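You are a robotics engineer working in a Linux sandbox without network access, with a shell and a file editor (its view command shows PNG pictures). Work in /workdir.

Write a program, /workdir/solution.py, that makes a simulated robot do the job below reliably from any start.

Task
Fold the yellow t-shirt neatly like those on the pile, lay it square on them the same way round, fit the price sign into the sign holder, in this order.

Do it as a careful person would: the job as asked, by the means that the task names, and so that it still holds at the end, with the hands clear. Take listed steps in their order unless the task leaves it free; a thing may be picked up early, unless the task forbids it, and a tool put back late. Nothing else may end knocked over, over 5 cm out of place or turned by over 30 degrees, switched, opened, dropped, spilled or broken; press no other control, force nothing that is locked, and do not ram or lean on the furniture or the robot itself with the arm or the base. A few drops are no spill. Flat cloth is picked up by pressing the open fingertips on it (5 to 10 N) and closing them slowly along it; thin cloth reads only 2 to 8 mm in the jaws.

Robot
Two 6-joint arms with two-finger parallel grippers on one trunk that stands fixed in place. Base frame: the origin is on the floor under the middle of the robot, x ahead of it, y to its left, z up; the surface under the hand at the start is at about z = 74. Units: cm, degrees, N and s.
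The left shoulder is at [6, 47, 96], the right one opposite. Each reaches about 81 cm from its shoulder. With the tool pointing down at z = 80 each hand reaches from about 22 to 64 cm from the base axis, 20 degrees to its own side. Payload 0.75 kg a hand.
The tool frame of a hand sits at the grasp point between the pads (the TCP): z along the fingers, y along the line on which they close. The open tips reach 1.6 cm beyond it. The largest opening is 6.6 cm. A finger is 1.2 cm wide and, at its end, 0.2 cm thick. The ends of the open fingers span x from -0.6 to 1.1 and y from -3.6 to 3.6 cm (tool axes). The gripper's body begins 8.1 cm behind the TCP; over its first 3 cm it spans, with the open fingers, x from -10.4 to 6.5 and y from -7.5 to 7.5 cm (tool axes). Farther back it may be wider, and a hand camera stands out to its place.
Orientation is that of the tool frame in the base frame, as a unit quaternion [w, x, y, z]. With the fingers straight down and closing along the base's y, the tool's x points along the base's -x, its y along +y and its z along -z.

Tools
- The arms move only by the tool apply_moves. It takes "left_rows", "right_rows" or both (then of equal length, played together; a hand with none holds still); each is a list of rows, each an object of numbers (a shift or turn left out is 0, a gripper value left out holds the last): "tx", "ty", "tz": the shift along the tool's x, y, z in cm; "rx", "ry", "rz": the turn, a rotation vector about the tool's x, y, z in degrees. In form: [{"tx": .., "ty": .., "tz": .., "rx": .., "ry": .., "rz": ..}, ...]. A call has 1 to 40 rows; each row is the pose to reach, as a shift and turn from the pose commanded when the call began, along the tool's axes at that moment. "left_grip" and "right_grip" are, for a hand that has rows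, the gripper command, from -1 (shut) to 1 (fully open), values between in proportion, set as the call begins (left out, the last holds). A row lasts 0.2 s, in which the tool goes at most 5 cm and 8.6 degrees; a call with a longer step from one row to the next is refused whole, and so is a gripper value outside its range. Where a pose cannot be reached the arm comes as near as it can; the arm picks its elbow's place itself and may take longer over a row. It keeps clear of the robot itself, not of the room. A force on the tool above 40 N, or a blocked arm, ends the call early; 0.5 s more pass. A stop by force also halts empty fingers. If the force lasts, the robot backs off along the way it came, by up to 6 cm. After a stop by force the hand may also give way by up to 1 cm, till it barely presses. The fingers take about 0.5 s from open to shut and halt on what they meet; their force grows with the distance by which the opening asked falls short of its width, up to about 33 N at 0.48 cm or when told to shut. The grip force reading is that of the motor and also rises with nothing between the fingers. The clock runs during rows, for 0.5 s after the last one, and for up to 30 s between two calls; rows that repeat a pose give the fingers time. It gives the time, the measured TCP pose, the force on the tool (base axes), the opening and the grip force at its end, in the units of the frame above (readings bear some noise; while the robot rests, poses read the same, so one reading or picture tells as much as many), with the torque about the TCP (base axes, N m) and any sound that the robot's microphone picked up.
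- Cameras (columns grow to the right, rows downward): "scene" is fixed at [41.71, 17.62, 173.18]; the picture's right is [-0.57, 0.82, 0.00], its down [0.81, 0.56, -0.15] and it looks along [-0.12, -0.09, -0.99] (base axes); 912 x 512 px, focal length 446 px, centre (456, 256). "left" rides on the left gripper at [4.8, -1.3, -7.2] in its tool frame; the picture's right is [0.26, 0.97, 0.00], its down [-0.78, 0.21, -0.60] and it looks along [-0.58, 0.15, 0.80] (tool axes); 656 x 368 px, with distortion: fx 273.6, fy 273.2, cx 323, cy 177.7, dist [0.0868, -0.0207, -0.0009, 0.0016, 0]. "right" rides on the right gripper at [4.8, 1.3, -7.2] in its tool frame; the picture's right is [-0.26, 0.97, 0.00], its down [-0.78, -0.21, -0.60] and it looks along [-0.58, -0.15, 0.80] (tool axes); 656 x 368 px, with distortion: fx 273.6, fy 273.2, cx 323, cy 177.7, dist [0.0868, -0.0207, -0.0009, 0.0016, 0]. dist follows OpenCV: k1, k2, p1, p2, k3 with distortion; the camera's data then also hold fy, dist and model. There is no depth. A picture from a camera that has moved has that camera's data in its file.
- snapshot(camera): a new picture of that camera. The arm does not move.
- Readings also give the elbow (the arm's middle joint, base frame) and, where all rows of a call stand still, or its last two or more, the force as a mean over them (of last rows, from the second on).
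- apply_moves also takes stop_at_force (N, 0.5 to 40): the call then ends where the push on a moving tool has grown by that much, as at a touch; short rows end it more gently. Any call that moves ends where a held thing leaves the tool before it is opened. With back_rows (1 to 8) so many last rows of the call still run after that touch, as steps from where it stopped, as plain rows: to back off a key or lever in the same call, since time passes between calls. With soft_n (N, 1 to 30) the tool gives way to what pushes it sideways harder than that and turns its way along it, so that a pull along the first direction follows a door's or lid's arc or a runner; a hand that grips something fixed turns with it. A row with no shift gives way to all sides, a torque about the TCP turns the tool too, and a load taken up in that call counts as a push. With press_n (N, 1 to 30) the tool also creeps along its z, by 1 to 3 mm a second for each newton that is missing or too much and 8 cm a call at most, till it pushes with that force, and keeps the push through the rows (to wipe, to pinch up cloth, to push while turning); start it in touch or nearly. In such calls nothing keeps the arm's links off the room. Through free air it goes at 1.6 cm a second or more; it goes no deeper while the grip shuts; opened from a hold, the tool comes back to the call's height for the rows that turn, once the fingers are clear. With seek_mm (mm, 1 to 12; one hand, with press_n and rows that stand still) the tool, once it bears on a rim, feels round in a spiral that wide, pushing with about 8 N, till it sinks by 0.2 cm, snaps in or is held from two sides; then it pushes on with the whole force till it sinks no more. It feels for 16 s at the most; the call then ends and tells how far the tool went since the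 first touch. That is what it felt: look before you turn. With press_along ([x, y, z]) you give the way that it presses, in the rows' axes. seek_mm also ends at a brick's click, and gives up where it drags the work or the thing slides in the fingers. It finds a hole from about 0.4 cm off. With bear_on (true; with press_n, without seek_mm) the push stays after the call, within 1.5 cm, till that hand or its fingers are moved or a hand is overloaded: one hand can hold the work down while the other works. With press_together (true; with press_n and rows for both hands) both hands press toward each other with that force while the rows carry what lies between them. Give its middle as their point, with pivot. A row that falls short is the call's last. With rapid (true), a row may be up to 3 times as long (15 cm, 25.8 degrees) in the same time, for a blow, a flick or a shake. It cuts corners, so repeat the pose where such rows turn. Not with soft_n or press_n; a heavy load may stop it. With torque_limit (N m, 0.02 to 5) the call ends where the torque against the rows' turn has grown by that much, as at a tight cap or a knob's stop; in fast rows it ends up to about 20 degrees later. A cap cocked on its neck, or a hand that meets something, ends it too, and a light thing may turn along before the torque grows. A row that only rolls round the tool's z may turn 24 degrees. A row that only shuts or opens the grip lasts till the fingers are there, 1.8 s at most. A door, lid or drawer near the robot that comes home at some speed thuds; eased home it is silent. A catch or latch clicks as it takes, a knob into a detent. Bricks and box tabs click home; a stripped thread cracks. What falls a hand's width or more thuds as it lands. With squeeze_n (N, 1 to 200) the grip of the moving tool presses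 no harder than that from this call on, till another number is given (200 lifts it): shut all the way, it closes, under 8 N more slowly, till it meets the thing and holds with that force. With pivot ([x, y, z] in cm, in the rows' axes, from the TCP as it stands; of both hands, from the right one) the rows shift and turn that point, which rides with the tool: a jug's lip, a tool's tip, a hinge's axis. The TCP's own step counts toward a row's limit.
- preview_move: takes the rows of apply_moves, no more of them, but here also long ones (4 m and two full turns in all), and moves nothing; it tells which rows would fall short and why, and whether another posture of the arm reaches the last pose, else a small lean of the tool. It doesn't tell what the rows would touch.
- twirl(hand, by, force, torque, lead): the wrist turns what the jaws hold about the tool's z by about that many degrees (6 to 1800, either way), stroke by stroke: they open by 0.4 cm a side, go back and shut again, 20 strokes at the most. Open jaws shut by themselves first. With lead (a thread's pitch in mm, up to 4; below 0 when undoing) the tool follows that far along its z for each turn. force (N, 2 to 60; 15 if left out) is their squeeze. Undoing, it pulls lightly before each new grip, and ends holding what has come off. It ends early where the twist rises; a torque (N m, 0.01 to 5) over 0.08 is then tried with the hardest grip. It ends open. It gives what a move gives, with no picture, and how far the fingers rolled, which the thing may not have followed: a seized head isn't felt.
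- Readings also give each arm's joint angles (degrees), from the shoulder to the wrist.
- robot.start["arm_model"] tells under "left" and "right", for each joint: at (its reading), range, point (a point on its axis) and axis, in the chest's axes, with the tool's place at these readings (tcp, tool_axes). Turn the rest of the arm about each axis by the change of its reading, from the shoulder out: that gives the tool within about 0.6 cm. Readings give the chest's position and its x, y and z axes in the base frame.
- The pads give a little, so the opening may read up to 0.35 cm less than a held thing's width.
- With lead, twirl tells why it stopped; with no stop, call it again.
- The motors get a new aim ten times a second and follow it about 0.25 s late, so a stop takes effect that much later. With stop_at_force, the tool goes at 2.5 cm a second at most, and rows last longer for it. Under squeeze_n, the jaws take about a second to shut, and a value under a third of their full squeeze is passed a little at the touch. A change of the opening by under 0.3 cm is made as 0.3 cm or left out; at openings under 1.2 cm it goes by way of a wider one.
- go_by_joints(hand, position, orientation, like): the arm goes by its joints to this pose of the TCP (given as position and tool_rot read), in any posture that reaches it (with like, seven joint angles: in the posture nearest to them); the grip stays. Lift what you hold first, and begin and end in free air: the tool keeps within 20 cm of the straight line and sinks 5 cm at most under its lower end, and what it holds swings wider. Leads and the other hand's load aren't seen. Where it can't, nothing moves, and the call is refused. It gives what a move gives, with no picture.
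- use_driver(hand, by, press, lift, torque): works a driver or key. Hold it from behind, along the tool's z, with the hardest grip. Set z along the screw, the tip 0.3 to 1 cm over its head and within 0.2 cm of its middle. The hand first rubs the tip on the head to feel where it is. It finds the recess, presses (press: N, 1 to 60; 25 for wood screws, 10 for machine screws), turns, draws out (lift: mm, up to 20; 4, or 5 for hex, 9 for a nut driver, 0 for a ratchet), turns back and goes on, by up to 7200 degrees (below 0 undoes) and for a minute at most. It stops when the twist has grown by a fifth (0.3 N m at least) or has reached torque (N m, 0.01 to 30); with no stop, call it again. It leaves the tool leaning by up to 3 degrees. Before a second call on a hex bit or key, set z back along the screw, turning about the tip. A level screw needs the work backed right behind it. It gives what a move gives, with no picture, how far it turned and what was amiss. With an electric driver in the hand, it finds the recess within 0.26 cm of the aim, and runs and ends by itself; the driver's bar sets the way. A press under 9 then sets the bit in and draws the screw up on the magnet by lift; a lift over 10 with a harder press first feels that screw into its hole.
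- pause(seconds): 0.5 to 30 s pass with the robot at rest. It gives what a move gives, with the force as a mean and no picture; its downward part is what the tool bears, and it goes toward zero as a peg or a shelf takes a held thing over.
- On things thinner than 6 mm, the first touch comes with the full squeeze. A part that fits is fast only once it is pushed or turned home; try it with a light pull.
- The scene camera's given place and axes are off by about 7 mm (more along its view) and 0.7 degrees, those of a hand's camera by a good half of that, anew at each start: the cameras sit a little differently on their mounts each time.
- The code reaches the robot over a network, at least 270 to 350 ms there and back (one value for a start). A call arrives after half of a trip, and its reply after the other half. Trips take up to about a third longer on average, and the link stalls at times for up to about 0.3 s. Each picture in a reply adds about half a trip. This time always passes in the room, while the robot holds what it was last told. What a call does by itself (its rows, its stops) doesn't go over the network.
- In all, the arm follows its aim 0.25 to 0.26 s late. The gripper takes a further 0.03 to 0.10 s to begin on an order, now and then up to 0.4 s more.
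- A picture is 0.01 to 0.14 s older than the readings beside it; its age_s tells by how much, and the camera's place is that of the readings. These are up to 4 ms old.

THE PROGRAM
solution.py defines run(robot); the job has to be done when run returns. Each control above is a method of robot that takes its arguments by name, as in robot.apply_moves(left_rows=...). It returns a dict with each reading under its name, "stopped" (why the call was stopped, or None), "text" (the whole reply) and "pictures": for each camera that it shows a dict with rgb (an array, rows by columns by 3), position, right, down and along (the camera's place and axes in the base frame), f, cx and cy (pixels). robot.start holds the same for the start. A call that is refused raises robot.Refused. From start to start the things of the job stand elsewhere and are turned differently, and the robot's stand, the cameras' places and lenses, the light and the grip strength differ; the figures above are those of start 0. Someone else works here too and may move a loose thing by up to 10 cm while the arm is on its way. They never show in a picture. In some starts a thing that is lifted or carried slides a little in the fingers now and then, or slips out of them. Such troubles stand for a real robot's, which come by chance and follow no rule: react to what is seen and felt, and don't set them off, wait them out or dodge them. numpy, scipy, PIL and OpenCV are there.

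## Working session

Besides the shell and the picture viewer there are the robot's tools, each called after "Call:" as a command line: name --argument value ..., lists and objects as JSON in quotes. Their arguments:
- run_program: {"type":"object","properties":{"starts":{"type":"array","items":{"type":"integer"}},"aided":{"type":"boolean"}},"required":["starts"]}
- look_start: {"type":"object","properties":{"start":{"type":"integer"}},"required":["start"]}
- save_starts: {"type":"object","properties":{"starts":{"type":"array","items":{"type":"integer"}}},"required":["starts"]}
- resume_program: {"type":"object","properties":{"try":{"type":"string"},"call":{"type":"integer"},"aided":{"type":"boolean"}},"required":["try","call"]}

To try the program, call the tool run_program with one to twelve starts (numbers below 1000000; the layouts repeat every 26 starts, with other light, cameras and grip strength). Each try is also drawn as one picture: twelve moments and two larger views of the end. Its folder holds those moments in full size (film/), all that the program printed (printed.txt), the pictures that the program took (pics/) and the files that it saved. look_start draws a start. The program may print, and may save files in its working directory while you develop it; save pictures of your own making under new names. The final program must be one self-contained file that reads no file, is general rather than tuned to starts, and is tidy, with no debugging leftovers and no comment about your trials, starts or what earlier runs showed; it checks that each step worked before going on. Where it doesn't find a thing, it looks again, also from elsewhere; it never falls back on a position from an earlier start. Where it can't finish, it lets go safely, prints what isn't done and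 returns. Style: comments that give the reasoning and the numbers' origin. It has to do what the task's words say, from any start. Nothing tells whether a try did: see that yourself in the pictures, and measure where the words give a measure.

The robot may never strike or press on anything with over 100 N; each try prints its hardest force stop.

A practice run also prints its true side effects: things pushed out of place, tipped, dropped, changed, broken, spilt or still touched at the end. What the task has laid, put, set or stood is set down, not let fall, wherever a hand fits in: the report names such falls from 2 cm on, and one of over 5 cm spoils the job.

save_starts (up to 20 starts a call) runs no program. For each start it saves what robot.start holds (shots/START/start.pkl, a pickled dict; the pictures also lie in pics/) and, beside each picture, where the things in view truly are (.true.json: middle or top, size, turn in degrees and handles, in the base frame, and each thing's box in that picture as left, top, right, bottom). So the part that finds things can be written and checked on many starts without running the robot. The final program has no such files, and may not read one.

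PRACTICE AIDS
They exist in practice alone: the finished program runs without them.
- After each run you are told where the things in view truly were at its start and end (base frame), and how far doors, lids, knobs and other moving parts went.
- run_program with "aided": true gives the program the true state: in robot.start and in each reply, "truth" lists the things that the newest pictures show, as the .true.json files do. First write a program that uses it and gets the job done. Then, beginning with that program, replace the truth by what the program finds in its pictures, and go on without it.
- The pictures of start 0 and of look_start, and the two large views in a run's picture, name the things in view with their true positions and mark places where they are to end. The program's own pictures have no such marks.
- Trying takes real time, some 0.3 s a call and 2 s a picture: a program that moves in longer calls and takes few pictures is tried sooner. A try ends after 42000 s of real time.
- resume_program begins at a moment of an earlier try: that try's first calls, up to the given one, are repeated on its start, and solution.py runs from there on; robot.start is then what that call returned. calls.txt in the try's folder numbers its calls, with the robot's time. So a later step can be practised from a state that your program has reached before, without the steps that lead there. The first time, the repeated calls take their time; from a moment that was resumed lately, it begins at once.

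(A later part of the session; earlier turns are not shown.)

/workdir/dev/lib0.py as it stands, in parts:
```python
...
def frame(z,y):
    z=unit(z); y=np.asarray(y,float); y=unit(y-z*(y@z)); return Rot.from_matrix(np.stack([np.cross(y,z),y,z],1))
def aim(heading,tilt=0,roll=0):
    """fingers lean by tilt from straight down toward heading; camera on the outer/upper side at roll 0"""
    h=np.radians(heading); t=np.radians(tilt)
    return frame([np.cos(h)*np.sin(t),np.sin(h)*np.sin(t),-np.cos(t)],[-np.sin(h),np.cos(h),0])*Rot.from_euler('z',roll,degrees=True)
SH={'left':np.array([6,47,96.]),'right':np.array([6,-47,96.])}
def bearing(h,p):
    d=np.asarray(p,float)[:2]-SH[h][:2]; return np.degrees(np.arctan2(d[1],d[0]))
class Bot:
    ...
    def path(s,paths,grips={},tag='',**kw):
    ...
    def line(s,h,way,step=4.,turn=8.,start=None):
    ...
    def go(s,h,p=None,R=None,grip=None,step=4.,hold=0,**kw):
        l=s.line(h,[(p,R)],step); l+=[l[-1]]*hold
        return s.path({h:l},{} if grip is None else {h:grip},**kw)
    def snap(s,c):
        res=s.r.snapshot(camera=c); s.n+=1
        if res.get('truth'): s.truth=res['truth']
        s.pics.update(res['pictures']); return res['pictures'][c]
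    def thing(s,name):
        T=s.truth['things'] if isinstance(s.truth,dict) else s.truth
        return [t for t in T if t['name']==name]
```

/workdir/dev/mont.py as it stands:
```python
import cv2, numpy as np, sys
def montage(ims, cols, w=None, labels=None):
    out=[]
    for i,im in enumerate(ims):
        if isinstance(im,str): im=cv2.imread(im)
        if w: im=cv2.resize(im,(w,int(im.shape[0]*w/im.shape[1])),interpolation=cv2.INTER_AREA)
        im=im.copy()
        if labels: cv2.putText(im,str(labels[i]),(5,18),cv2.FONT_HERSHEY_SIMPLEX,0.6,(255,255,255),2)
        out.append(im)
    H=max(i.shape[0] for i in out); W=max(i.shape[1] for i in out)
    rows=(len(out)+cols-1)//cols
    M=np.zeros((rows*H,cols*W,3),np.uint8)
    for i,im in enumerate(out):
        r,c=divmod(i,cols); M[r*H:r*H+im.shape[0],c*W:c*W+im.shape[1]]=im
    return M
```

View /workdir/view/a.jpg

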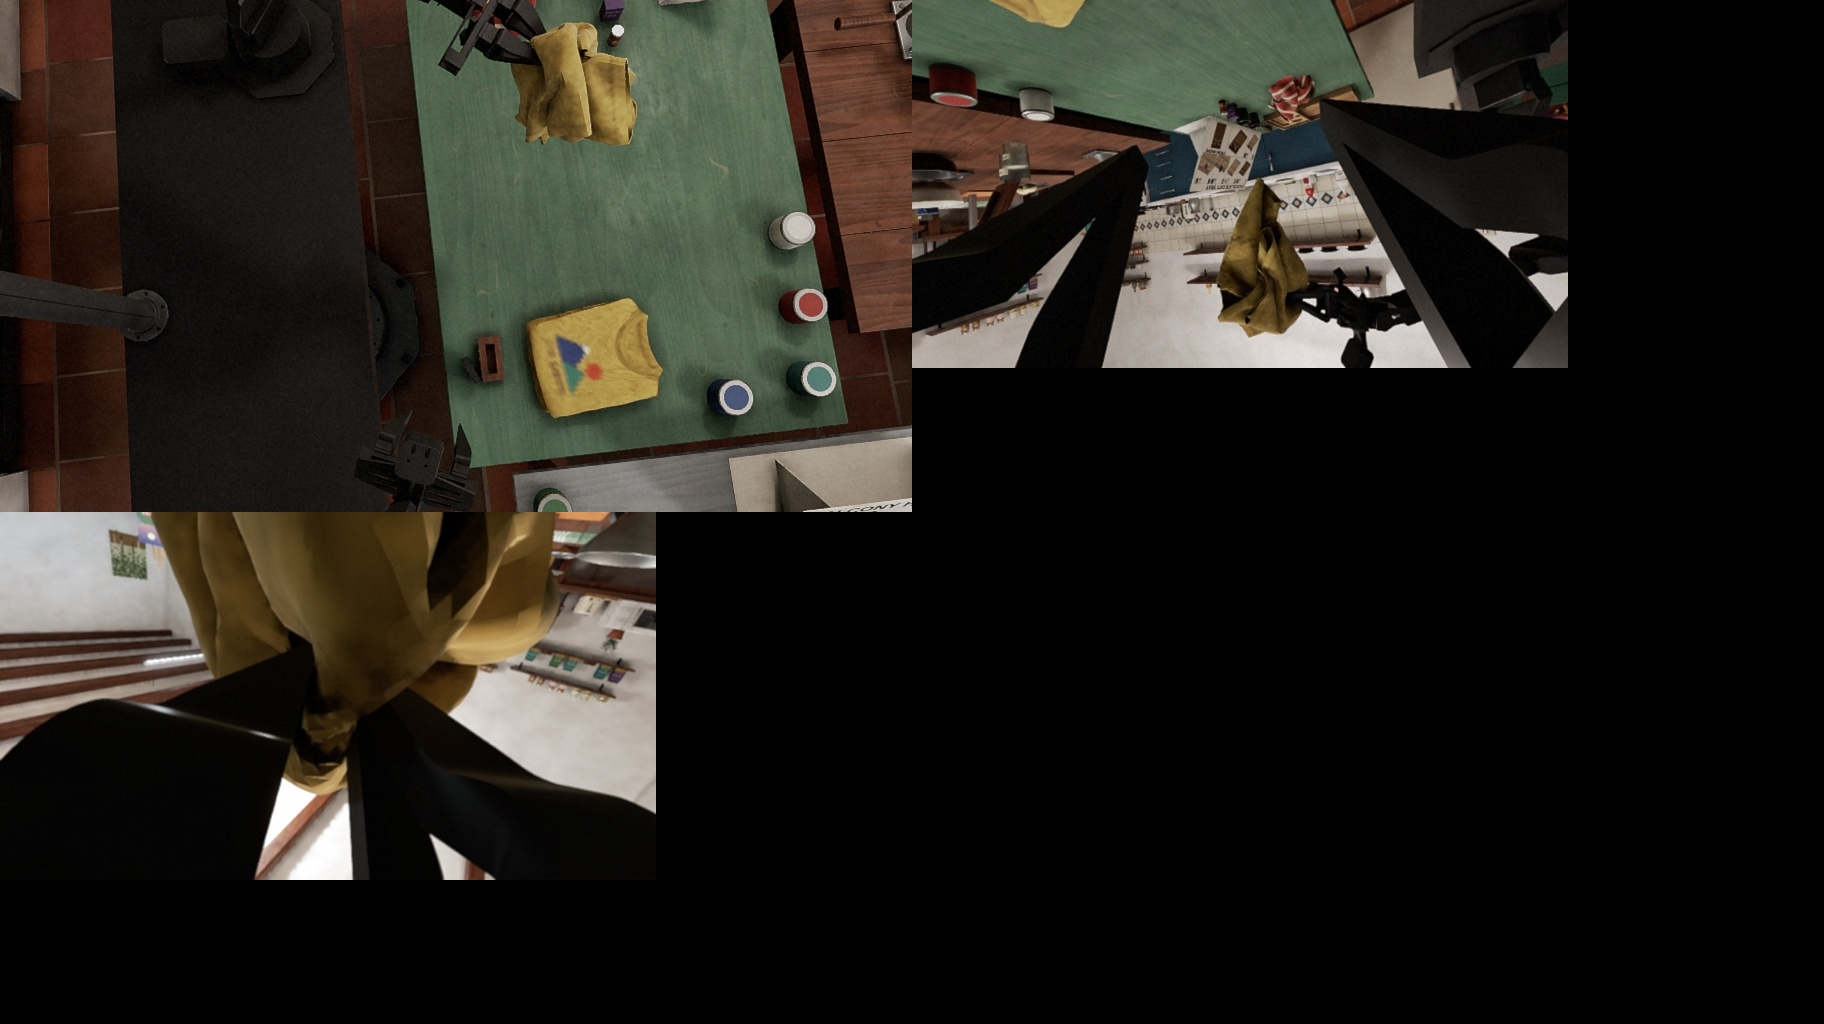

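```bash
cd /workdir; cat >> dev/lib0.py <<'E'
def heapframe(t):
    c=np.array(t['centre'][:2]); o=np.array(t['own_corners'])[:,:2]
    d=o[3]-o[2]; a=np.arctan2(d[1],d[0])-np.arctan2(20.5,-2.2)
    M=np.array([[np.cos(a),-np.sin(a)],[np.sin(a),np.cos(a)]])
    return (lambda p: c+M@np.array(p,float)), np.degrees(a)
def shirt(b):
    t=b.thing('yellow t-shirt')
    if t: print('   SHIRT',t[0]['own_corners'],'neck',t[0]['neck'],'open',t[0]['lies_open'],'top',t[0]['top_z'])
    return t[0] if t else None
def down(h,p,tilt,closing):
    """lean outward by about tilt, jaws closing along the given horizontal direction"""
    y=np.array([np.cos(np.radians(closing)),np.sin(np.radians(closing)),0]); hd=np.radians(bearing(h,p))
    r=np.array([np.cos(hd),np.sin(hd),0]); 
    if np.cross(r,y)[2]<0: y=-y
    z=r*np.sin(np.radians(tilt))+[0,0,-np.cos(np.radians(tilt))]
    return frame(z,y)
E
cat > dev/e2.py <<'E'
def run(robot):
    b=Bot(robot)
    t=shirt(b); H,a=heapframe(t)
    k={60.5:'A',55.2:'B',53.9:'C'}[t['centre'][0]]
    h='left'
    if k=='A': p=H([-1.5,-7.5]); z=76.5; cl=a+10
    if k=='B': p=H([-2.8,10.8]); z=75.2; cl=a+0
    if k=='C': p=H([1.0,-10]); z=75.2; cl=a+20
    d=np.linalg.norm(p-SH[h][:2]); tilt=np.clip((d-57)*3,0,45)
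    R=down(h,p,tilt,cl)
    print(k,p,d,tilt)
    b.path({'right':b.line('right',[([25,-25,112],aim(55,60))]),'left':b.line(h,[([*p,90],R)])},{'left':0.4})
    b.snap('left')
    b.go(h,[*p,z],R,step=3,hold=1,tag='down')
    b.snap('left')
    b.go(h,None,None,-1,tag='shut')
    b.snap('left')
    q=[45,20,140]
    b.path({h:b.line(h,[([*p,90],R),(q,aim(bearing(h,q),80))])},tag='lift')
    b.snap('scene'); b.snap('right'); shirt(b)
    p0,R=b.cmd[h]
    b.path({h:[(p0+[0,0,dz],R) for dz in (-12,-12,0,0,-12,-12,0,0,0,0)]},rapid=True,tag='shake')
    b.snap('right'); shirt(b)
    q=[70,25,100]; q2=[30,25,80]
    b.path({h:b.line(h,[([68,25,122],aim(bearing(h,q),75)),(q2,aim(bearing(h,q2),30))],step=5)},tag='lay')
    b.snap('scene'); b.snap('left'); shirt(b)
E
cat dev/lib0.py dev/e2.py > solution.py
```

```text
(no output)
```

Call:
run_program --starts '[19,8,2]' --aided true

```text
start 19: the program ran to its end; ended at 28 s after 14 calls; force stops 0; side effects: fair tee is still touched; picture: runs/005_start19/film.png
truly, at the start (base frame, cm): yellow t-shirt middle [60.5, 17.1, 77.2], its own corners (two of the hem, then the upper outer ends) [[52.3, 16.2, 74.2], [59.3, 17.6, 74.2], [64.7, 6.5, 74.1], [55.3, 24.9, 74.1]], the middle of its top edge [68.1, 14.2, 74.5], 19% lying open; price sign middle [34.6, -15.6, 76.5], turned -66.0 degrees; sign holder top [38.5, -14.0, 74.6], turned -90.0 degrees; folded yellow t-shirt middle [57.4, -16.0, 77.1], turned -83.0 degrees; folded yellow t-shirt middle [57.5, -15.3, 75.0], turned -86.0 degrees
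truly, at the end (base frame, cm): yellow t-shirt middle [43.6, 27.6, 77.2], its own corners (two of the hem, then the upper outer ends) [[32.6, 23.3, 74.2], [33.4, 26.5, 75.8], [38.5, 22.9, 82.2], [57.3, 33.2, 74.1]], the middle of its top edge [46.6, 20.7, 74.2], 26% lying open; price sign middle [34.6, -15.6, 76.5], turned -66.0 degrees; sign holder top [38.5, -14.0, 74.6], turned -90.0 degrees; striped napkin middle [50.9, 56.3, 76.5], its own corners [[43.1, 57.8, 74.1], [47.0, 50.0, 74.2], [46.5, 47.2, 74.1], [61.1, 60.6, 75.0]], 19% lying open; cinnamon tin middle [70.0, 45.0, 76.3], turned -90.0 degrees; lacquer tin middle [46.0, -41.0, 77.1], turned 0.0 degrees; chocolate pack middle [70.0, 50.5, 76.5], turned 0.0 degrees
   SHIRT [[52.3, 16.2, 74.2], [59.3, 17.6, 74.2], [64.7, 6.5, 74.1], [55.3, 24.9, 74.1]] neck [68.1, 14.2, 74.5] open 0.19 top 84.4
A [61.7789316   9.55915562] 67.1796549442789 30.538964832836683
[1  t=2.9 w=2] None [] l [61.4, 9.48, 90.14] err [-0.4 -0.1  0.1] 0.4 F[-7.2, 4.6, 0.0] o4.61 g0.1 | r [25.02, -24.8, 112.08] err [0.  0.2 0.1] 0.6 F[1.1, 0.6, 1.6] o6.61 g0.2
      ["left joints allow a turn about the tool's z of: [150.0, -190.0]", "right joints allow a turn about the tool's z of: [200.0, -150.0]"]
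[3 down t=5.5 w=7] None [] l [61.71, 9.37, 77.18] err [-0.1 -0.2  0.7] 0.4 F[-2.6, 0.9, 2.8] o4.58 g0.0 | r [25.0, -24.87, 112.05] err [0.  0.1 0. ] 0.3 F[1.5, 2.6, 0.8] o6.61 g0.1
      ["left joints allow a turn about the tool's z of: [150.0, -190.0]"]
[5 shut t=11.9 w=58] None [] l [61.76, 9.37, 76.94] err [-0.  -0.2  0.4] 0.4 F[0.9, -0.5, 3.4] o0.75 g10.8 | r [24.99, -24.91, 111.98] err [-0.   0.1 -0. ] 0.4 F[1.1, 2.3, 0.8] o6.61 g0.2
      ["left joints allow a turn about the tool's z of: [150.0, -190.0]"]
[7 lift t=17.1 w=100] None [] l [45.74, 19.97, 138.7] err [ 0.7 -0.  -1.3] 1.4 F[0.3, -0.7, -4.6] o0.67 g10.0 | r [24.98, -24.94, 111.97] err [-0.   0.1 -0. ] 0.4 F[1.2, 0.0, 1.4] o6.61 g0.1
      ["left joints allow a turn about the tool's z of: [170.0, -170.0]"]
   SHIRT [[42.4, 11.8, 124.5], [44.7, 16.8, 128.1], [51.1, 17.5, 138.0], [45.1, 28.0, 98.4]] neck [44.6, 13.3, 116.3] open 0.11 top 139.2
[10 shake t=21.5 w=131] None [] l [44.5, 20.64, 139.72] err [-0.5  0.6 -0.3] 0.4 F[-2.6, 2.4, -5.0] o0.67 g10.0 | r [24.97, -24.95, 111.98] err [-0.   0.1 -0. ] 0.3 F[0.9, 0.2, 0.1] o6.61 g0.0
      ["left joints allow a turn about the tool's z of: [170.0, -170.0]"]
   SHIRT [[40.6, 12.5, 125.4], [43.6, 17.5, 129.1], [50.1, 18.3, 138.8], [43.7, 28.5, 99.3]] neck [43.2, 14.3, 117.2] open 0.11 top 140.0
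[12 lay t=26.5 w=162] None [] l [34.72, 24.82, 85.9] err [ 4.7 -0.2  5.9] 6.9 F[0.5, 0.2, 1.3] o0.67 g9.5 | r [24.95, -24.99, 111.95] err [-0.1  0.  -0. ] 0.3 F[0.3, 1.2, -0.1] o6.61 g0.1
      ["left hand out of reach, approached as far as the arm can: row 17 (row 17: the arm can't take that pose from this posture; short by 2.1 cm and 2.0 degrees)", "left joints allow a turn about the tool's z of: [180.0, -310.0]"]
   SHIRT [[32.6, 23.3, 74.2], [33.4, 26.5, 75.8], [38.5, 22.9, 82.2], [57.3, 33.2, 74.1]] neck [46.6, 20.7, 74.2] open 0.26 top 85.3

start 8: the program ran to its end; ended at 23 s after 14 calls; force stops 0; side effects: fair tee is still touched; picture: runs/005_start8/film.png
truly, at the start (base frame, cm): yellow t-shirt middle [55.2, 25.8, 77.2], its own corners (two of the hem, then the upper outer ends) [[47.1, 23.6, 74.2], [53.9, 26.0, 74.2], [60.9, 15.9, 74.1], [48.8, 32.6, 74.1]], the middle of its top edge [63.1, 24.0, 74.5], 19% lying open; price sign middle [31.2, -22.5, 76.5], turned -103.0 degrees; sign holder top [33.5, -14.0, 74.6], turned -90.0 degrees; folded yellow t-shirt middle [50.3, -16.3, 77.1], turned -74.0 degrees; folded yellow t-shirt middle [50.1, -15.5, 75.0], turned -77.0 degrees; cinnamon tin middle [65.0, 45.0, 76.3], turned -90.0 degrees
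truly, at the end (base frame, cm): yellow t-shirt middle [58.5, 24.0, 76.5], its own corners (two of the hem, then the upper outer ends) [[53.5, 23.0, 74.2], [75.1, 21.3, 74.1], [68.9, 24.0, 74.1], [37.3, 23.8, 84.8]], the middle of its top edge [53.9, 29.7, 74.2], 35% lying open; price sign middle [31.2, -22.5, 76.5], turned -103.0 degrees; sign holder top [33.5, -14.0, 74.6], turned -90.0 degrees; striped napkin middle [45.9, 56.3, 76.5], its own corners [[38.1, 57.8, 74.1], [42.0, 50.0, 74.2], [41.5, 47.2, 74.1], [56.1, 60.6, 75.0]], 19% lying open; cinnamon tin middle [65.0, 45.0, 76.3], turned -90.0 degrees; chocolate pack middle [65.0, 50.5, 76.5], turned 0.0 degrees; lacquer tin middle [41.0, -41.0, 77.1], turned 0.0 degrees; folded yellow t-shirt middle [50.3, -16.3, 77.1], turned -74.0 degrees; folded yellow t-shirt middle [50.1, -15.5, 75.0], turned -77.0 degrees; chocolate cup middle [65.0, 57.5, 76.6], turned -90.0 degrees
   SHIRT [[47.1, 23.6, 74.2], [53.9, 26.0, 74.2], [60.9, 15.9, 74.1], [48.8, 32.6, 74.1]] neck [63.1, 24.0, 74.5] open 0.19 top 84.4
B [47.40295605 33.78035749] 43.46221022888292 0.0
[1  t=2.7 w=1] None [] l [47.46, 33.57, 90.59] err [ 0.1 -0.2  0.6] 0.7 F[-0.3, 0.9, 1.1] o4.6 g0.0 | r [25.01, -25.02, 111.97] err [ 0. -0. -0.] 0.7 F[1.3, 1.0, 1.9] o6.6 g0.0
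      ["left joints allow a turn about the tool's z of: [130.0, -210.0]", "right joints allow a turn about the tool's z of: [200.0, -150.0]"]
[3 down t=5.3 w=5] None [] l [47.84, 33.53, 75.92] err [ 0.4 -0.3  0.7] 1.0 F[1.3, -0.3, 1.4] o4.6 g0.0 | r [25.02, -25.08, 111.94] err [ 0.  -0.1 -0.1] 0.6 F[1.7, 1.5, 1.4] o6.6 g0.1
      ["left joints allow a turn about the tool's z of: [130.0, -210.0]"]
[5 shut t=7.9 w=21] None [] l [47.74, 33.6, 75.73] err [ 0.3 -0.2  0.5] 1.0 F[0.8, -0.7, 4.0] o0.29 g30.2 | r [25.02, -25.1, 111.91] err [ 0.  -0.1 -0.1] 0.6 F[1.3, 0.2, 0.7] o6.6 g0.0
      ["left joints allow a turn about the tool's z of: [130.0, -210.0]"]
[7 lift t=12.7 w=49] None [] l [44.55, 20.4, 139.58] err [-0.5  0.4 -0.4] 0.6 F[-2.6, 2.9, -3.8] o0.29 g29.7 | r [25.04, -25.12, 111.93] err [ 0.  -0.1 -0.1] 0.6 F[0.9, 1.3, 1.8] o6.6 g0.0
      ["left joints allow a turn about the tool's z of: [170.0, -170.0]"]
   SHIRT [[42.3, 22.9, 109.8], [50.2, 16.2, 93.1], [45.9, 19.4, 94.7], [46.3, 19.4, 140.4]] neck [46.5, 26.3, 116.4] open 0.12 top 141.4
[10 shake t=17.0 w=74] None [] l [44.8, 20.6, 140.81] err [-0.2  0.6  0.8] 0.3 F[-2.9, 3.0, -5.9] o0.29 g29.7 | r [25.04, -25.15, 111.87] err [ 0.  -0.1 -0.1] 0.6 F[0.8, 1.4, 0.6] o6.6 g0.1
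      ["left joints allow a turn about the tool's z of: [170.0, -170.0]"]
   SHIRT [[43.0, 23.6, 110.9], [50.6, 15.9, 94.2], [46.6, 19.8, 95.7], [46.6, 19.5, 141.5]] neck [47.5, 26.6, 117.5] open 0.12 top 142.5
[12 lay t=22.1 w=103] None [] l [34.96, 24.63, 85.74] err [ 5.  -0.4  5.7] 7.0 F[1.5, 0.2, 1.6] o0.29 g29.6 | r [25.03, -25.17, 111.86] err [ 0.  -0.2 -0.1] 0.5 F[0.5, 1.4, 0.2] o6.6 g0.0
      ["left hand out of reach, approached as far as the arm can: row 17 (row 17: the arm can't take that pose from this posture; short by 2.2 cm and 2.0 degrees)", "left joints allow a turn about the tool's z of: [180.0, -350.0]"]
   SHIRT [[53.5, 23.0, 74.2], [75.1, 21.3, 74.1], [68.9, 24.0, 74.1], [37.3, 23.8, 84.8]] neck [53.9, 29.7, 74.2] open 0.35 top 86.1

start 2: the program ran to its end; ended at 24 s after 14 calls; force stops 0; side effects: fair tee is still touched; picture: runs/005_start2/film.png
truly, at the start (base frame, cm): yellow t-shirt middle [53.9, 14.6, 77.2], its own corners (two of the hem, then the upper outer ends) [[45.9, 12.1, 74.2], [52.5, 14.8, 74.2], [60.0, 5.0, 74.1], [47.2, 21.2, 74.1]], the middle of its top edge [61.9, 13.2, 74.5], 19% lying open; price sign middle [37.7, -30.6, 76.5], turned -76.0 degrees; sign holder top [33.5, -19.0, 74.6], turned -90.0 degrees; folded yellow t-shirt middle [55.6, -19.7, 77.1], turned -88.0 degrees; folded yellow t-shirt middle [55.5, -19.4, 75.0], turned -91.0 degrees; lacquer tin middle [41.0, -46.0, 77.1], turned 0.0 degrees; lacquer tin middle [42.0, -56.0, 77.1], turned 0.0 degrees
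truly, at the end (base frame, cm): yellow t-shirt middle [55.7, 25.5, 77.0], its own corners (two of the hem, then the upper outer ends) [[61.1, 22.6, 74.1], [61.2, 22.2, 77.1], [35.5, 24.3, 83.5], [70.9, 23.1, 74.1]], the middle of its top edge [53.0, 24.7, 74.2], 31% lying open; price sign middle [37.7, -30.6, 76.5], turned -76.0 degrees; sign holder top [33.5, -19.0, 74.6], turned -90.0 degrees; striped napkin middle [45.9, 51.3, 76.5], its own corners [[38.1, 52.8, 74.1], [42.0, 45.0, 74.2], [41.5, 42.2, 74.1], [56.1, 55.6, 75.0]], 19% lying open; cinnamon tin middle [65.0, 40.0, 76.3], turned -90.0 degrees; chocolate pack middle [65.0, 45.5, 76.5], turned 0.0 degrees; chocolate cup middle [65.0, 52.5, 76.6], turned -90.0 degrees; lacquer tin middle [41.0, -46.0, 77.1], turned 0.0 degrees
   SHIRT [[45.9, 12.1, 74.2], [52.5, 14.8, 74.2], [60.0, 5.0, 74.1], [47.2, 21.2, 74.1]] neck [61.9, 13.2, 74.5] open 0.19 top 84.4
C [60.0732562  6.6696212] 67.45707146231292 31.371214386938775
[1  t=2.7 w=1] None [] l [59.67, 6.8, 90.12] err [-0.4  0.1  0.1] 0.8 F[-5.6, 4.4, 0.0] o4.59 g0.0 | r [24.97, -24.94, 111.98] err [-0.   0.1 -0. ] 0.7 F[0.8, 1.6, 1.5] o6.6 g0.0
      ["left joints allow a turn about the tool's z of: [170.0, -170.0]", "right joints allow a turn about the tool's z of: [200.0, -150.0]"]
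[3 down t=5.4 w=7] None [] l [60.14, 6.28, 76.34] err [ 0.1 -0.4  1.1] 0.8 F[-3.9, 2.9, 5.8] o4.59 g0.0 | r [24.93, -24.96, 111.98] err [-0.1  0.  -0. ] 0.4 F[0.6, 1.4, 1.5] o6.6 g0.0
      ["left joints allow a turn about the tool's z of: [170.0, -170.0]"]
[5 shut t=8.0 w=25] None [] l [60.18, 6.17, 76.25] err [ 0.1 -0.5  1. ] 0.9 F[-6.4, 3.7, 5.7] o0.34 g28.5 | r [24.93, -24.98, 111.94] err [-0.1  0.  -0.1] 0.4 F[0.5, 1.2, 1.4] o6.6 g0.1
      ["left joints allow a turn about the tool's z of: [170.0, -170.0]"]
[7 lift t=13.1 w=59] None [] l [45.99, 19.85, 138.45] err [ 1.  -0.1 -1.6] 2.0 F[0.9, -1.2, -1.1] o0.34 g28.3 | r [24.94, -25.02, 111.92] err [-0.1 -0.  -0.1] 0.4 F[1.6, 1.0, 0.9] o6.6 g0.0
      ["left joints allow a turn about the tool's z of: [170.0, -170.0]"]
   SHIRT [[40.9, 17.8, 89.3], [44.7, 16.1, 104.0], [47.7, 18.4, 137.4], [49.8, 16.5, 90.7]] neck [39.5, 18.0, 113.3] open 0.09 top 138.9
[10 shake t=17.4 w=81] None [] l [44.88, 20.49, 140.15] err [-0.1  0.5  0.2] 0.5 F[-3.0, 0.7, -4.5] o0.34 g29.2 | r [24.94, -25.04, 111.92] err [-0.1 -0.  -0.1] 0.2 F[0.3, 0.9, 0.1] o6.6 g0.1
      ["left joints allow a turn about the tool's z of: [170.0, -170.0]"]
   SHIRT [[39.7, 20.1, 90.7], [42.8, 17.4, 105.6], [46.7, 19.0, 139.1], [47.9, 16.5, 92.2]] neck [38.2, 20.2, 115.0] open 0.09 top 140.6
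[12 lay t=22.4 w=110] None [] l [34.77, 24.68, 85.79] err [ 4.8 -0.3  5.8] 6.9 F[1.3, 0.8, 1.6] o0.34 g28.8 | r [24.94, -25.05, 111.93] err [-0.1 -0.1 -0.1] 0.2 F[1.4, 1.4, 0.0] o6.6 g0.1
      ["left hand out of reach, approached as far as the arm can: row 17 (row 17: the arm can't take that pose from this posture; short by 2.1 cm and 2.0 degrees)", "left joints allow a turn about the tool's z of: [180.0, -350.0]"]
   SHIRT [[61.1, 22.6, 74.1], [61.2, 22.2, 77.1], [35.5, 24.3, 83.5], [70.9, 23.1, 74.1]] neck [53.0, 24.7, 74.2] open 0.31 top 85.2
```

```bash
cd /workdir; ls runs; for r in $(ls -d runs/* | tail -3); do echo $r; grep -v "joints allow a turn about the tool's z of: \[[-0-9., ]*\]\"\]$" $r/printed.txt | cut -c1-200; done
```

```text
002_start1
004_start19
005_start19
005_start2
005_start8
runs/005_start19
   SHIRT [[52.3, 16.2, 74.2], [59.3, 17.6, 74.2], [64.7, 6.5, 74.1], [55.3, 24.9, 74.1]] neck [68.1, 14.2, 74.5] open 0.19 top 84.4
A [61.7789316   9.55915562] 67.1796549442789 30.538964832836683
[1  t=2.9 w=2] None [] l [61.4, 9.48, 90.14] err [-0.4 -0.1  0.1] 0.4 F[-7.2, 4.6, 0.0] o4.61 g0.1 | r [25.02, -24.8, 112.08] err [0.  0.2 0.1] 0.6 F[1.1, 0.6, 1.6] o6.61 g0.2
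[3 down t=5.5 w=7] None [] l [61.71, 9.37, 77.18] err [-0.1 -0.2  0.7] 0.4 F[-2.6, 0.9, 2.8] o4.58 g0.0 | r [25.0, -24.87, 112.05] err [0.  0.1 0. ] 0.3 F[1.5, 2.6, 0.8] o6.61 g0.1
[5 shut t=11.9 w=58] None [] l [61.76, 9.37, 76.94] err [-0.  -0.2  0.4] 0.4 F[0.9, -0.5, 3.4] o0.75 g10.8 | r [24.99, -24.91, 111.98] err [-0.   0.1 -0. ] 0.4 F[1.1, 2.3, 0.8] o6.61 g0.2
[7 lift t=17.1 w=100] None [] l [45.74, 19.97, 138.7] err [ 0.7 -0.  -1.3] 1.4 F[0.3, -0.7, -4.6] o0.67 g10.0 | r [24.98, -24.94, 111.97] err [-0.   0.1 -0. ] 0.4 F[1.2, 0.0, 1.4] o6.61 g0.1
   SHIRT [[42.4, 11.8, 124.5], [44.7, 16.8, 128.1], [51.1, 17.5, 138.0], [45.1, 28.0, 98.4]] neck [44.6, 13.3, 116.3] open 0.11 top 139.2
[10 shake t=21.5 w=131] None [] l [44.5, 20.64, 139.72] err [-0.5  0.6 -0.3] 0.4 F[-2.6, 2.4, -5.0] o0.67 g10.0 | r [24.97, -24.95, 111.98] err [-0.   0.1 -0. ] 0.3 F[0.9, 0.2, 0.1] o6.61 g0.0
   SHIRT [[40.6, 12.5, 125.4], [43.6, 17.5, 129.1], [50.1, 18.3, 138.8], [43.7, 28.5, 99.3]] neck [43.2, 14.3, 117.2] open 0.11 top 140.0
[12 lay t=26.5 w=162] None [] l [34.72, 24.82, 85.9] err [ 4.7 -0.2  5.9] 6.9 F[0.5, 0.2, 1.3] o0.67 g9.5 | r [24.95, -24.99, 111.95] err [-0.1  0.  -0. ] 0.3 F[0.3, 1.2, -0.1] o6.61 g0.1
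   SHIRT [[32.6, 23.3, 74.2], [33.4, 26.5, 75.8], [38.5, 22.9, 82.2], [57.3, 33.2, 74.1]] neck [46.6, 20.7, 74.2] open 0.26 top 85.3
runs/005_start2
   SHIRT [[45.9, 12.1, 74.2], [52.5, 14.8, 74.2], [60.0, 5.0, 74.1], [47.2, 21.2, 74.1]] neck [61.9, 13.2, 74.5] open 0.19 top 84.4
C [60.0732562  6.6696212] 67.45707146231292 31.371214386938775
[1  t=2.7 w=1] None [] l [59.67, 6.8, 90.12] err [-0.4  0.1  0.1] 0.8 F[-5.6, 4.4, 0.0] o4.59 g0.0 | r [24.97, -24.94, 111.98] err [-0.   0.1 -0. ] 0.7 F[0.8, 1.6, 1.5] o6.6 g0.0
[3 down t=5.4 w=7] None [] l [60.14, 6.28, 76.34] err [ 0.1 -0.4  1.1] 0.8 F[-3.9, 2.9, 5.8] o4.59 g0.0 | r [24.93, -24.96, 111.98] err [-0.1  0.  -0. ] 0.4 F[0.6, 1.4, 1.5] o6.6 g0.0
[5 shut t=8.0 w=25] None [] l [60.18, 6.17, 76.25] err [ 0.1 -0.5  1. ] 0.9 F[-6.4, 3.7, 5.7] o0.34 g28.5 | r [24.93, -24.98, 111.94] err [-0.1  0.  -0.1] 0.4 F[0.5, 1.2, 1.4] o6.6 g0.1
[7 lift t=13.1 w=59] None [] l [45.99, 19.85, 138.45] err [ 1.  -0.1 -1.6] 2.0 F[0.9, -1.2, -1.1] o0.34 g28.3 | r [24.94, -25.02, 111.92] err [-0.1 -0.  -0.1] 0.4 F[1.6, 1.0, 0.9] o6.6 g0.0
   SHIRT [[40.9, 17.8, 89.3], [44.7, 16.1, 104.0], [47.7, 18.4, 137.4], [49.8, 16.5, 90.7]] neck [39.5, 18.0, 113.3] open 0.09 top 138.9
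[10 shake t=17.4 w=81] None [] l [44.88, 20.49, 140.15] err [-0.1  0.5  0.2] 0.5 F[-3.0, 0.7, -4.5] o0.34 g29.2 | r [24.94, -25.04, 111.92] err [-0.1 -0.  -0.1] 0.2 F[0.3, 0.9, 0.1] o6.6 g0.1
   SHIRT [[39.7, 20.1, 90.7], [42.8, 17.4, 105.6], [46.7, 19.0, 139.1], [47.9, 16.5, 92.2]] neck [38.2, 20.2, 115.0] open 0.09 top 140.6
[12 lay t=22.4 w=110] None [] l [34.77, 24.68, 85.79] err [ 4.8 -0.3  5.8] 6.9 F[1.3, 0.8, 1.6] o0.34 g28.8 | r [24.94, -25.05, 111.93] err [-0.1 -0.1 -0.1] 0.2 F[1.4, 1.4, 0.0] o6.6 g0.1
   SHIRT [[61.1, 22.6, 74.1], [61.2, 22.2, 77.1], [35.5, 24.3, 83.5], [70.9, 23.1, 74.1]] neck [53.0, 24.7, 74.2] open 0.31 top 85.2
runs/005_start8
   SHIRT [[47.1, 23.6, 74.2], [53.9, 26.0, 74.2], [60.9, 15.9, 74.1], [48.8, 32.6, 74.1]] neck [63.1, 24.0, 74.5] open 0.19 top 84.4
B [47.40295605 33.78035749] 43.46221022888292 0.0
[1  t=2.7 w=1] None [] l [47.46, 33.57, 90.59] err [ 0.1 -0.2  0.6] 0.7 F[-0.3, 0.9, 1.1] o4.6 g0.0 | r [25.01, -25.02, 111.97] err [ 0. -0. -0.] 0.7 F[1.3, 1.0, 1.9] o6.6 g0.0
[3 down t=5.3 w=5] None [] l [47.84, 33.53, 75.92] err [ 0.4 -0.3  0.7] 1.0 F[1.3, -0.3, 1.4] o4.6 g0.0 | r [25.02, -25.08, 111.94] err [ 0.  -0.1 -0.1] 0.6 F[1.7, 1.5, 1.4] o6.6 g0.1
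[5 shut t=7.9 w=21] None [] l [47.74, 33.6, 75.73] err [ 0.3 -0.2  0.5] 1.0 F[0.8, -0.7, 4.0] o0.29 g30.2 | r [25.02, -25.1, 111.91] err [ 0.  -0.1 -0.1] 0.6 F[1.3, 0.2, 0.7] o6.6 g0.0
[7 lift t=12.7 w=49] None [] l [44.55, 20.4, 139.58] err [-0.5  0.4 -0.4] 0.6 F[-2.6, 2.9, -3.8] o0.29 g29.7 | r [25.04, -25.12, 111.93] err [ 0.  -0.1 -0.1] 0.6 F[0.9, 1.3, 1.8] o6.6 g0.0
   SHIRT [[42.3, 22.9, 109.8], [50.2, 16.2, 93.1], [45.9, 19.4, 94.7], [46.3, 19.4, 140.4]] neck [46.5, 26.3, 116.4] open 0.12 top 141.4
[10 shake t=17.0 w=74] None [] l [44.8, 20.6, 140.81] err [-0.2  0.6  0.8] 0.3 F[-2.9, 3.0, -5.9] o0.29 g29.7 | r [25.04, -25.15, 111.87] err [ 0.  -0.1 -0.1] 0.6 F[0.8, 1.4, 0.6] o6.6 g0.1
   SHIRT [[43.0, 23.6, 110.9], [50.6, 15.9, 94.2], [46.6, 19.8, 95.7], [46.6, 19.5, 141.5]] neck [47.5, 26.6, 117.5] open 0.12 top 142.5
[12 lay t=22.1 w=103] None [] l [34.96, 24.63, 85.74] err [ 5.  -0.4  5.7] 7.0 F[1.5, 0.2, 1.6] o0.29 g29.6 | r [25.03, -25.17, 111.86] err [ 0.  -0.2 -0.1] 0.5 F[0.5, 1.4, 0.2] o6.6 g0.0
   SHIRT [[53.5, 23.0, 74.2], [75.1, 21.3, 74.1], [68.9, 24.0, 74.1], [37.3, 23.8, 84.8]] neck [53.9, 29.7, 74.2] open 0.35 top 86.1
```

```bash
cd /workdir; ls runs/005_start8/pics | grep png | tr '\n' ' '; python3 -c "
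import sys; sys.path.insert(0,'dev')
from mont import *
import glob
L=[]
for s in (19,8,2):
    f=sorted(glob.glob(f'runs/005_start{s}/pics/*.png'))[3:]
    L+=[f[0],f[2],f[5],f[6]]
cv2.imwrite('view/a.jpg',montage([L[i*4+j] for j in range(4) for i in range(3)],3,640))
"
```

```text
000_left.png 000_right.png 000_scene.png 002_left.png 005_left.png 007_left.png 010_scene.png 011_right.png 013_right.png 016_scene.png 017_left.png 
```

View /workdir/view/a.jpg

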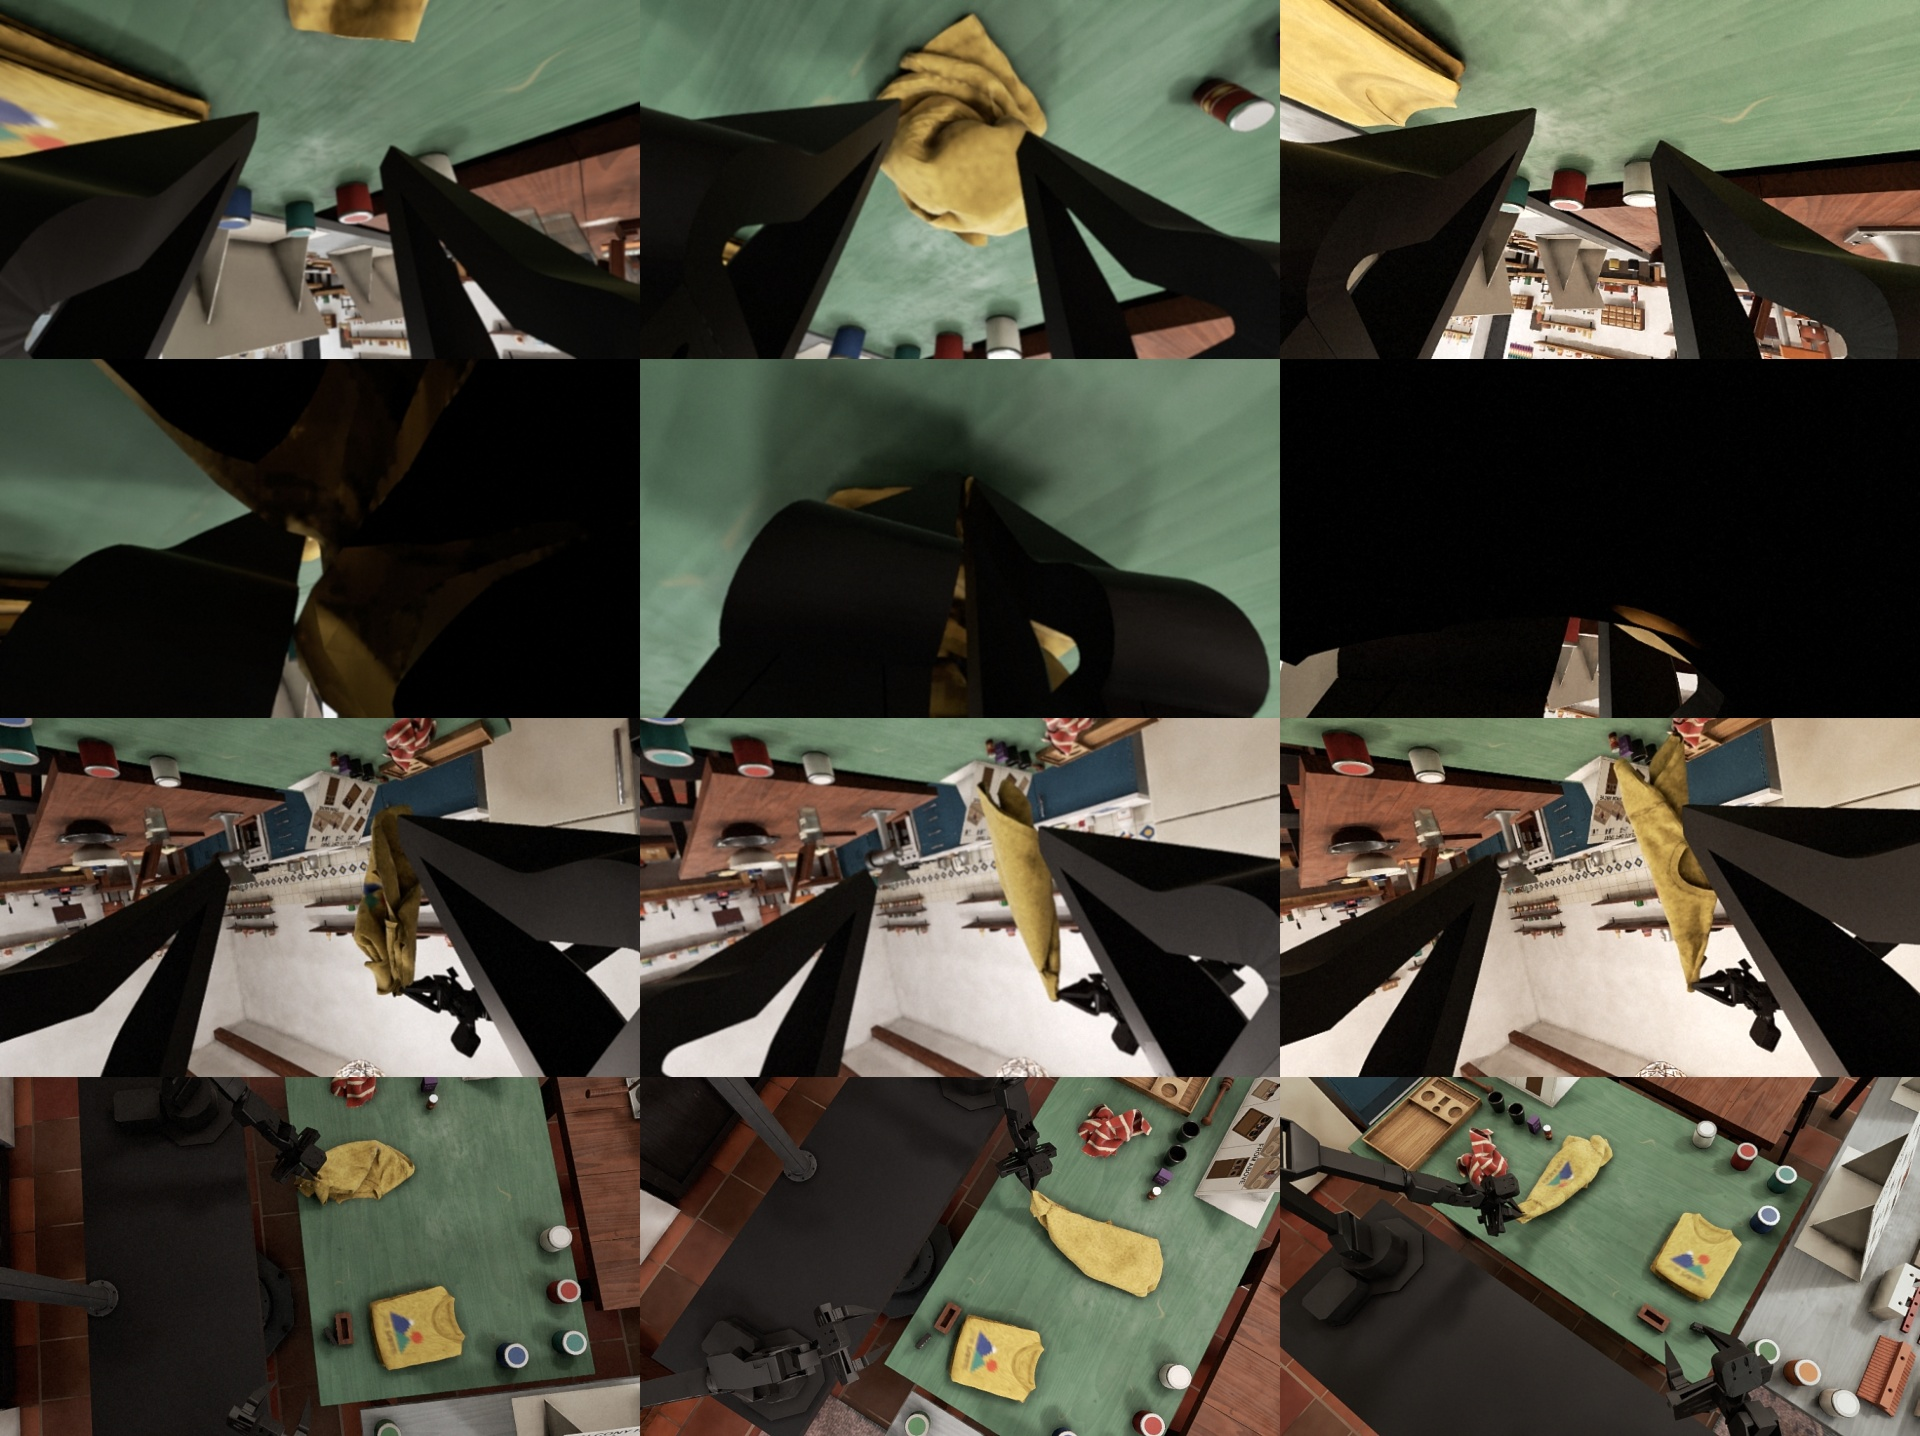

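```bash
cd /workdir
cat > dev/chain.py <<'E'
import numpy as np
def sim(rows,x0,z0,L=42,n=14,damp=0.5,T=1.2,mu=0.6):
    # rows: (B,K,2) hand path, 0.2 s each; returns chain at end
    B,K,_=rows.shape; dt=0.004; l=L/n
    P=np.zeros((B,n+1,2)); P[:,:,0]=x0; P[:,:,1]=z0-np.arange(n+1)*l; V=np.zeros_like(P)
    R=np.concatenate([np.tile([[[x0,z0]]],(B,1,1)),rows],1); a=R[:,0].copy(); b=a.copy()
    for s in range(int((K*0.2+T)/dt)):
        t=max(0,s*dt-0.09)/0.2; k=min(int(t),K-1); f=min(t-k,1); c=R[:,k]*(1-f)+R[:,k+1]*f
        a+=(c-a)*dt/0.08; b+=(a-b)*dt/0.08
        V[:,:,1]-=981*dt; V*=1-damp*dt; Q=P+V*dt; Q[:,0]=b
        for it in range(8):
            for o in (0,1):
                d=Q[:,o+1::2]-Q[:,o:-1:2]; m=np.linalg.norm(d,axis=2,keepdims=True); e=d*(1-l/m)*.5
                Q[:,o+1::2]-=e; Q[:,o:-1:2]+=e; Q[:,0]=b
        pen=np.maximum(74-Q[:,:,1],0); dx=Q[:,:,0]-P[:,:,0]
        Q[:,:,0]-=np.sign(dx)*np.minimum(abs(dx),mu*pen); Q[:,:,1]+=pen
        V=(Q-P)/dt; P=Q
    return P
if __name__=='__main__':
    rng=np.random.default_rng(0)
    def fix(r,x0,z0):
        p=np.tile([x0,z0],(len(r),1)).astype(float); r=r.copy()
        for k in range(r.shape[1]):
            r[:,k,0]=np.clip(r[:,k,0],26,50); r[:,k,1]=np.clip(r[:,k,1],77,126)
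            d=r[:,k]-p; m=np.linalg.norm(d,axis=1,keepdims=True)+1e-9; p=p+d*np.minimum(1,14/m); r[:,k]=p
        return r
    x0,z0=48,122
    m=np.array([[36,122],[26,122],[26,122],[38,120],[50,115],[50,102],[46,90],[42,80],[36,77],[32,77.]]); sd=np.ones_like(m)*5
    for g in range(12):
        r=fix(m+sd*rng.standard_normal((150,)+m.shape),x0,z0); r[:,-1]=[32,77]
        sc=np.minimum(sim(r,x0,z0,damp=.5,T=.6)[:,-1,0],sim(r,x0,z0,damp=2.5,L=40,T=.6)[:,-1,0]+2)-2*np.maximum(0,np.linalg.norm(r[:,-1]-r[:,-2],axis=1)-10)
        e=r[np.argsort(-sc)[:15]]; m=e.mean(0); sd=e.std(0)+.5; print(g,sc.max(),np.median(sc))
    print(np.round(m).tolist()); print(np.round(sim(m[None],x0,z0)[0]).tolist())
E
time python3 dev/chain.py
```

```text
0 58.337096157951386 38.071819918661035
1 66.85705622620198 50.66916768791179
2 69.1881489251488 61.686486410179896
3 70.99184025132101 65.44937922731265
4 71.90804829308686 67.58305473801447
5 73.55129230939524 68.87482404645334
6 73.06915737144186 69.77679059053739
7 73.51866544132014 69.96420013191005
8 73.54223602875345 70.31051562183536
9 73.50467503509626 69.95453320624063
10 73.52528040036579 69.75880365733222
11 73.55958028084069 70.36017495531898
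[[35.0, 123.0], [27.0, 114.0], [27.0, 124.0], [38.0, 117.0], [48.0, 109.0], [49.0, 121.0], [49.0, 108.0], [48.0, 94.0], [39.0, 83.0], [32.0, 77.0]]
[[32.0, 77.0], [35.0, 76.0], [38.0, 75.0], [40.0, 74.0], [43.0, 74.0], [47.0, 74.0], [50.0, 74.0], [53.0, 74.0], [56.0, 74.0], [59.0, 74.0], [62.0, 74.0], [65.0, 74.0], [68.0, 74.0], [71.0, 74.0], [74.0, 74.0]]
real	0m12.954s
user	0m12.984s
sys	0m0.020s
```

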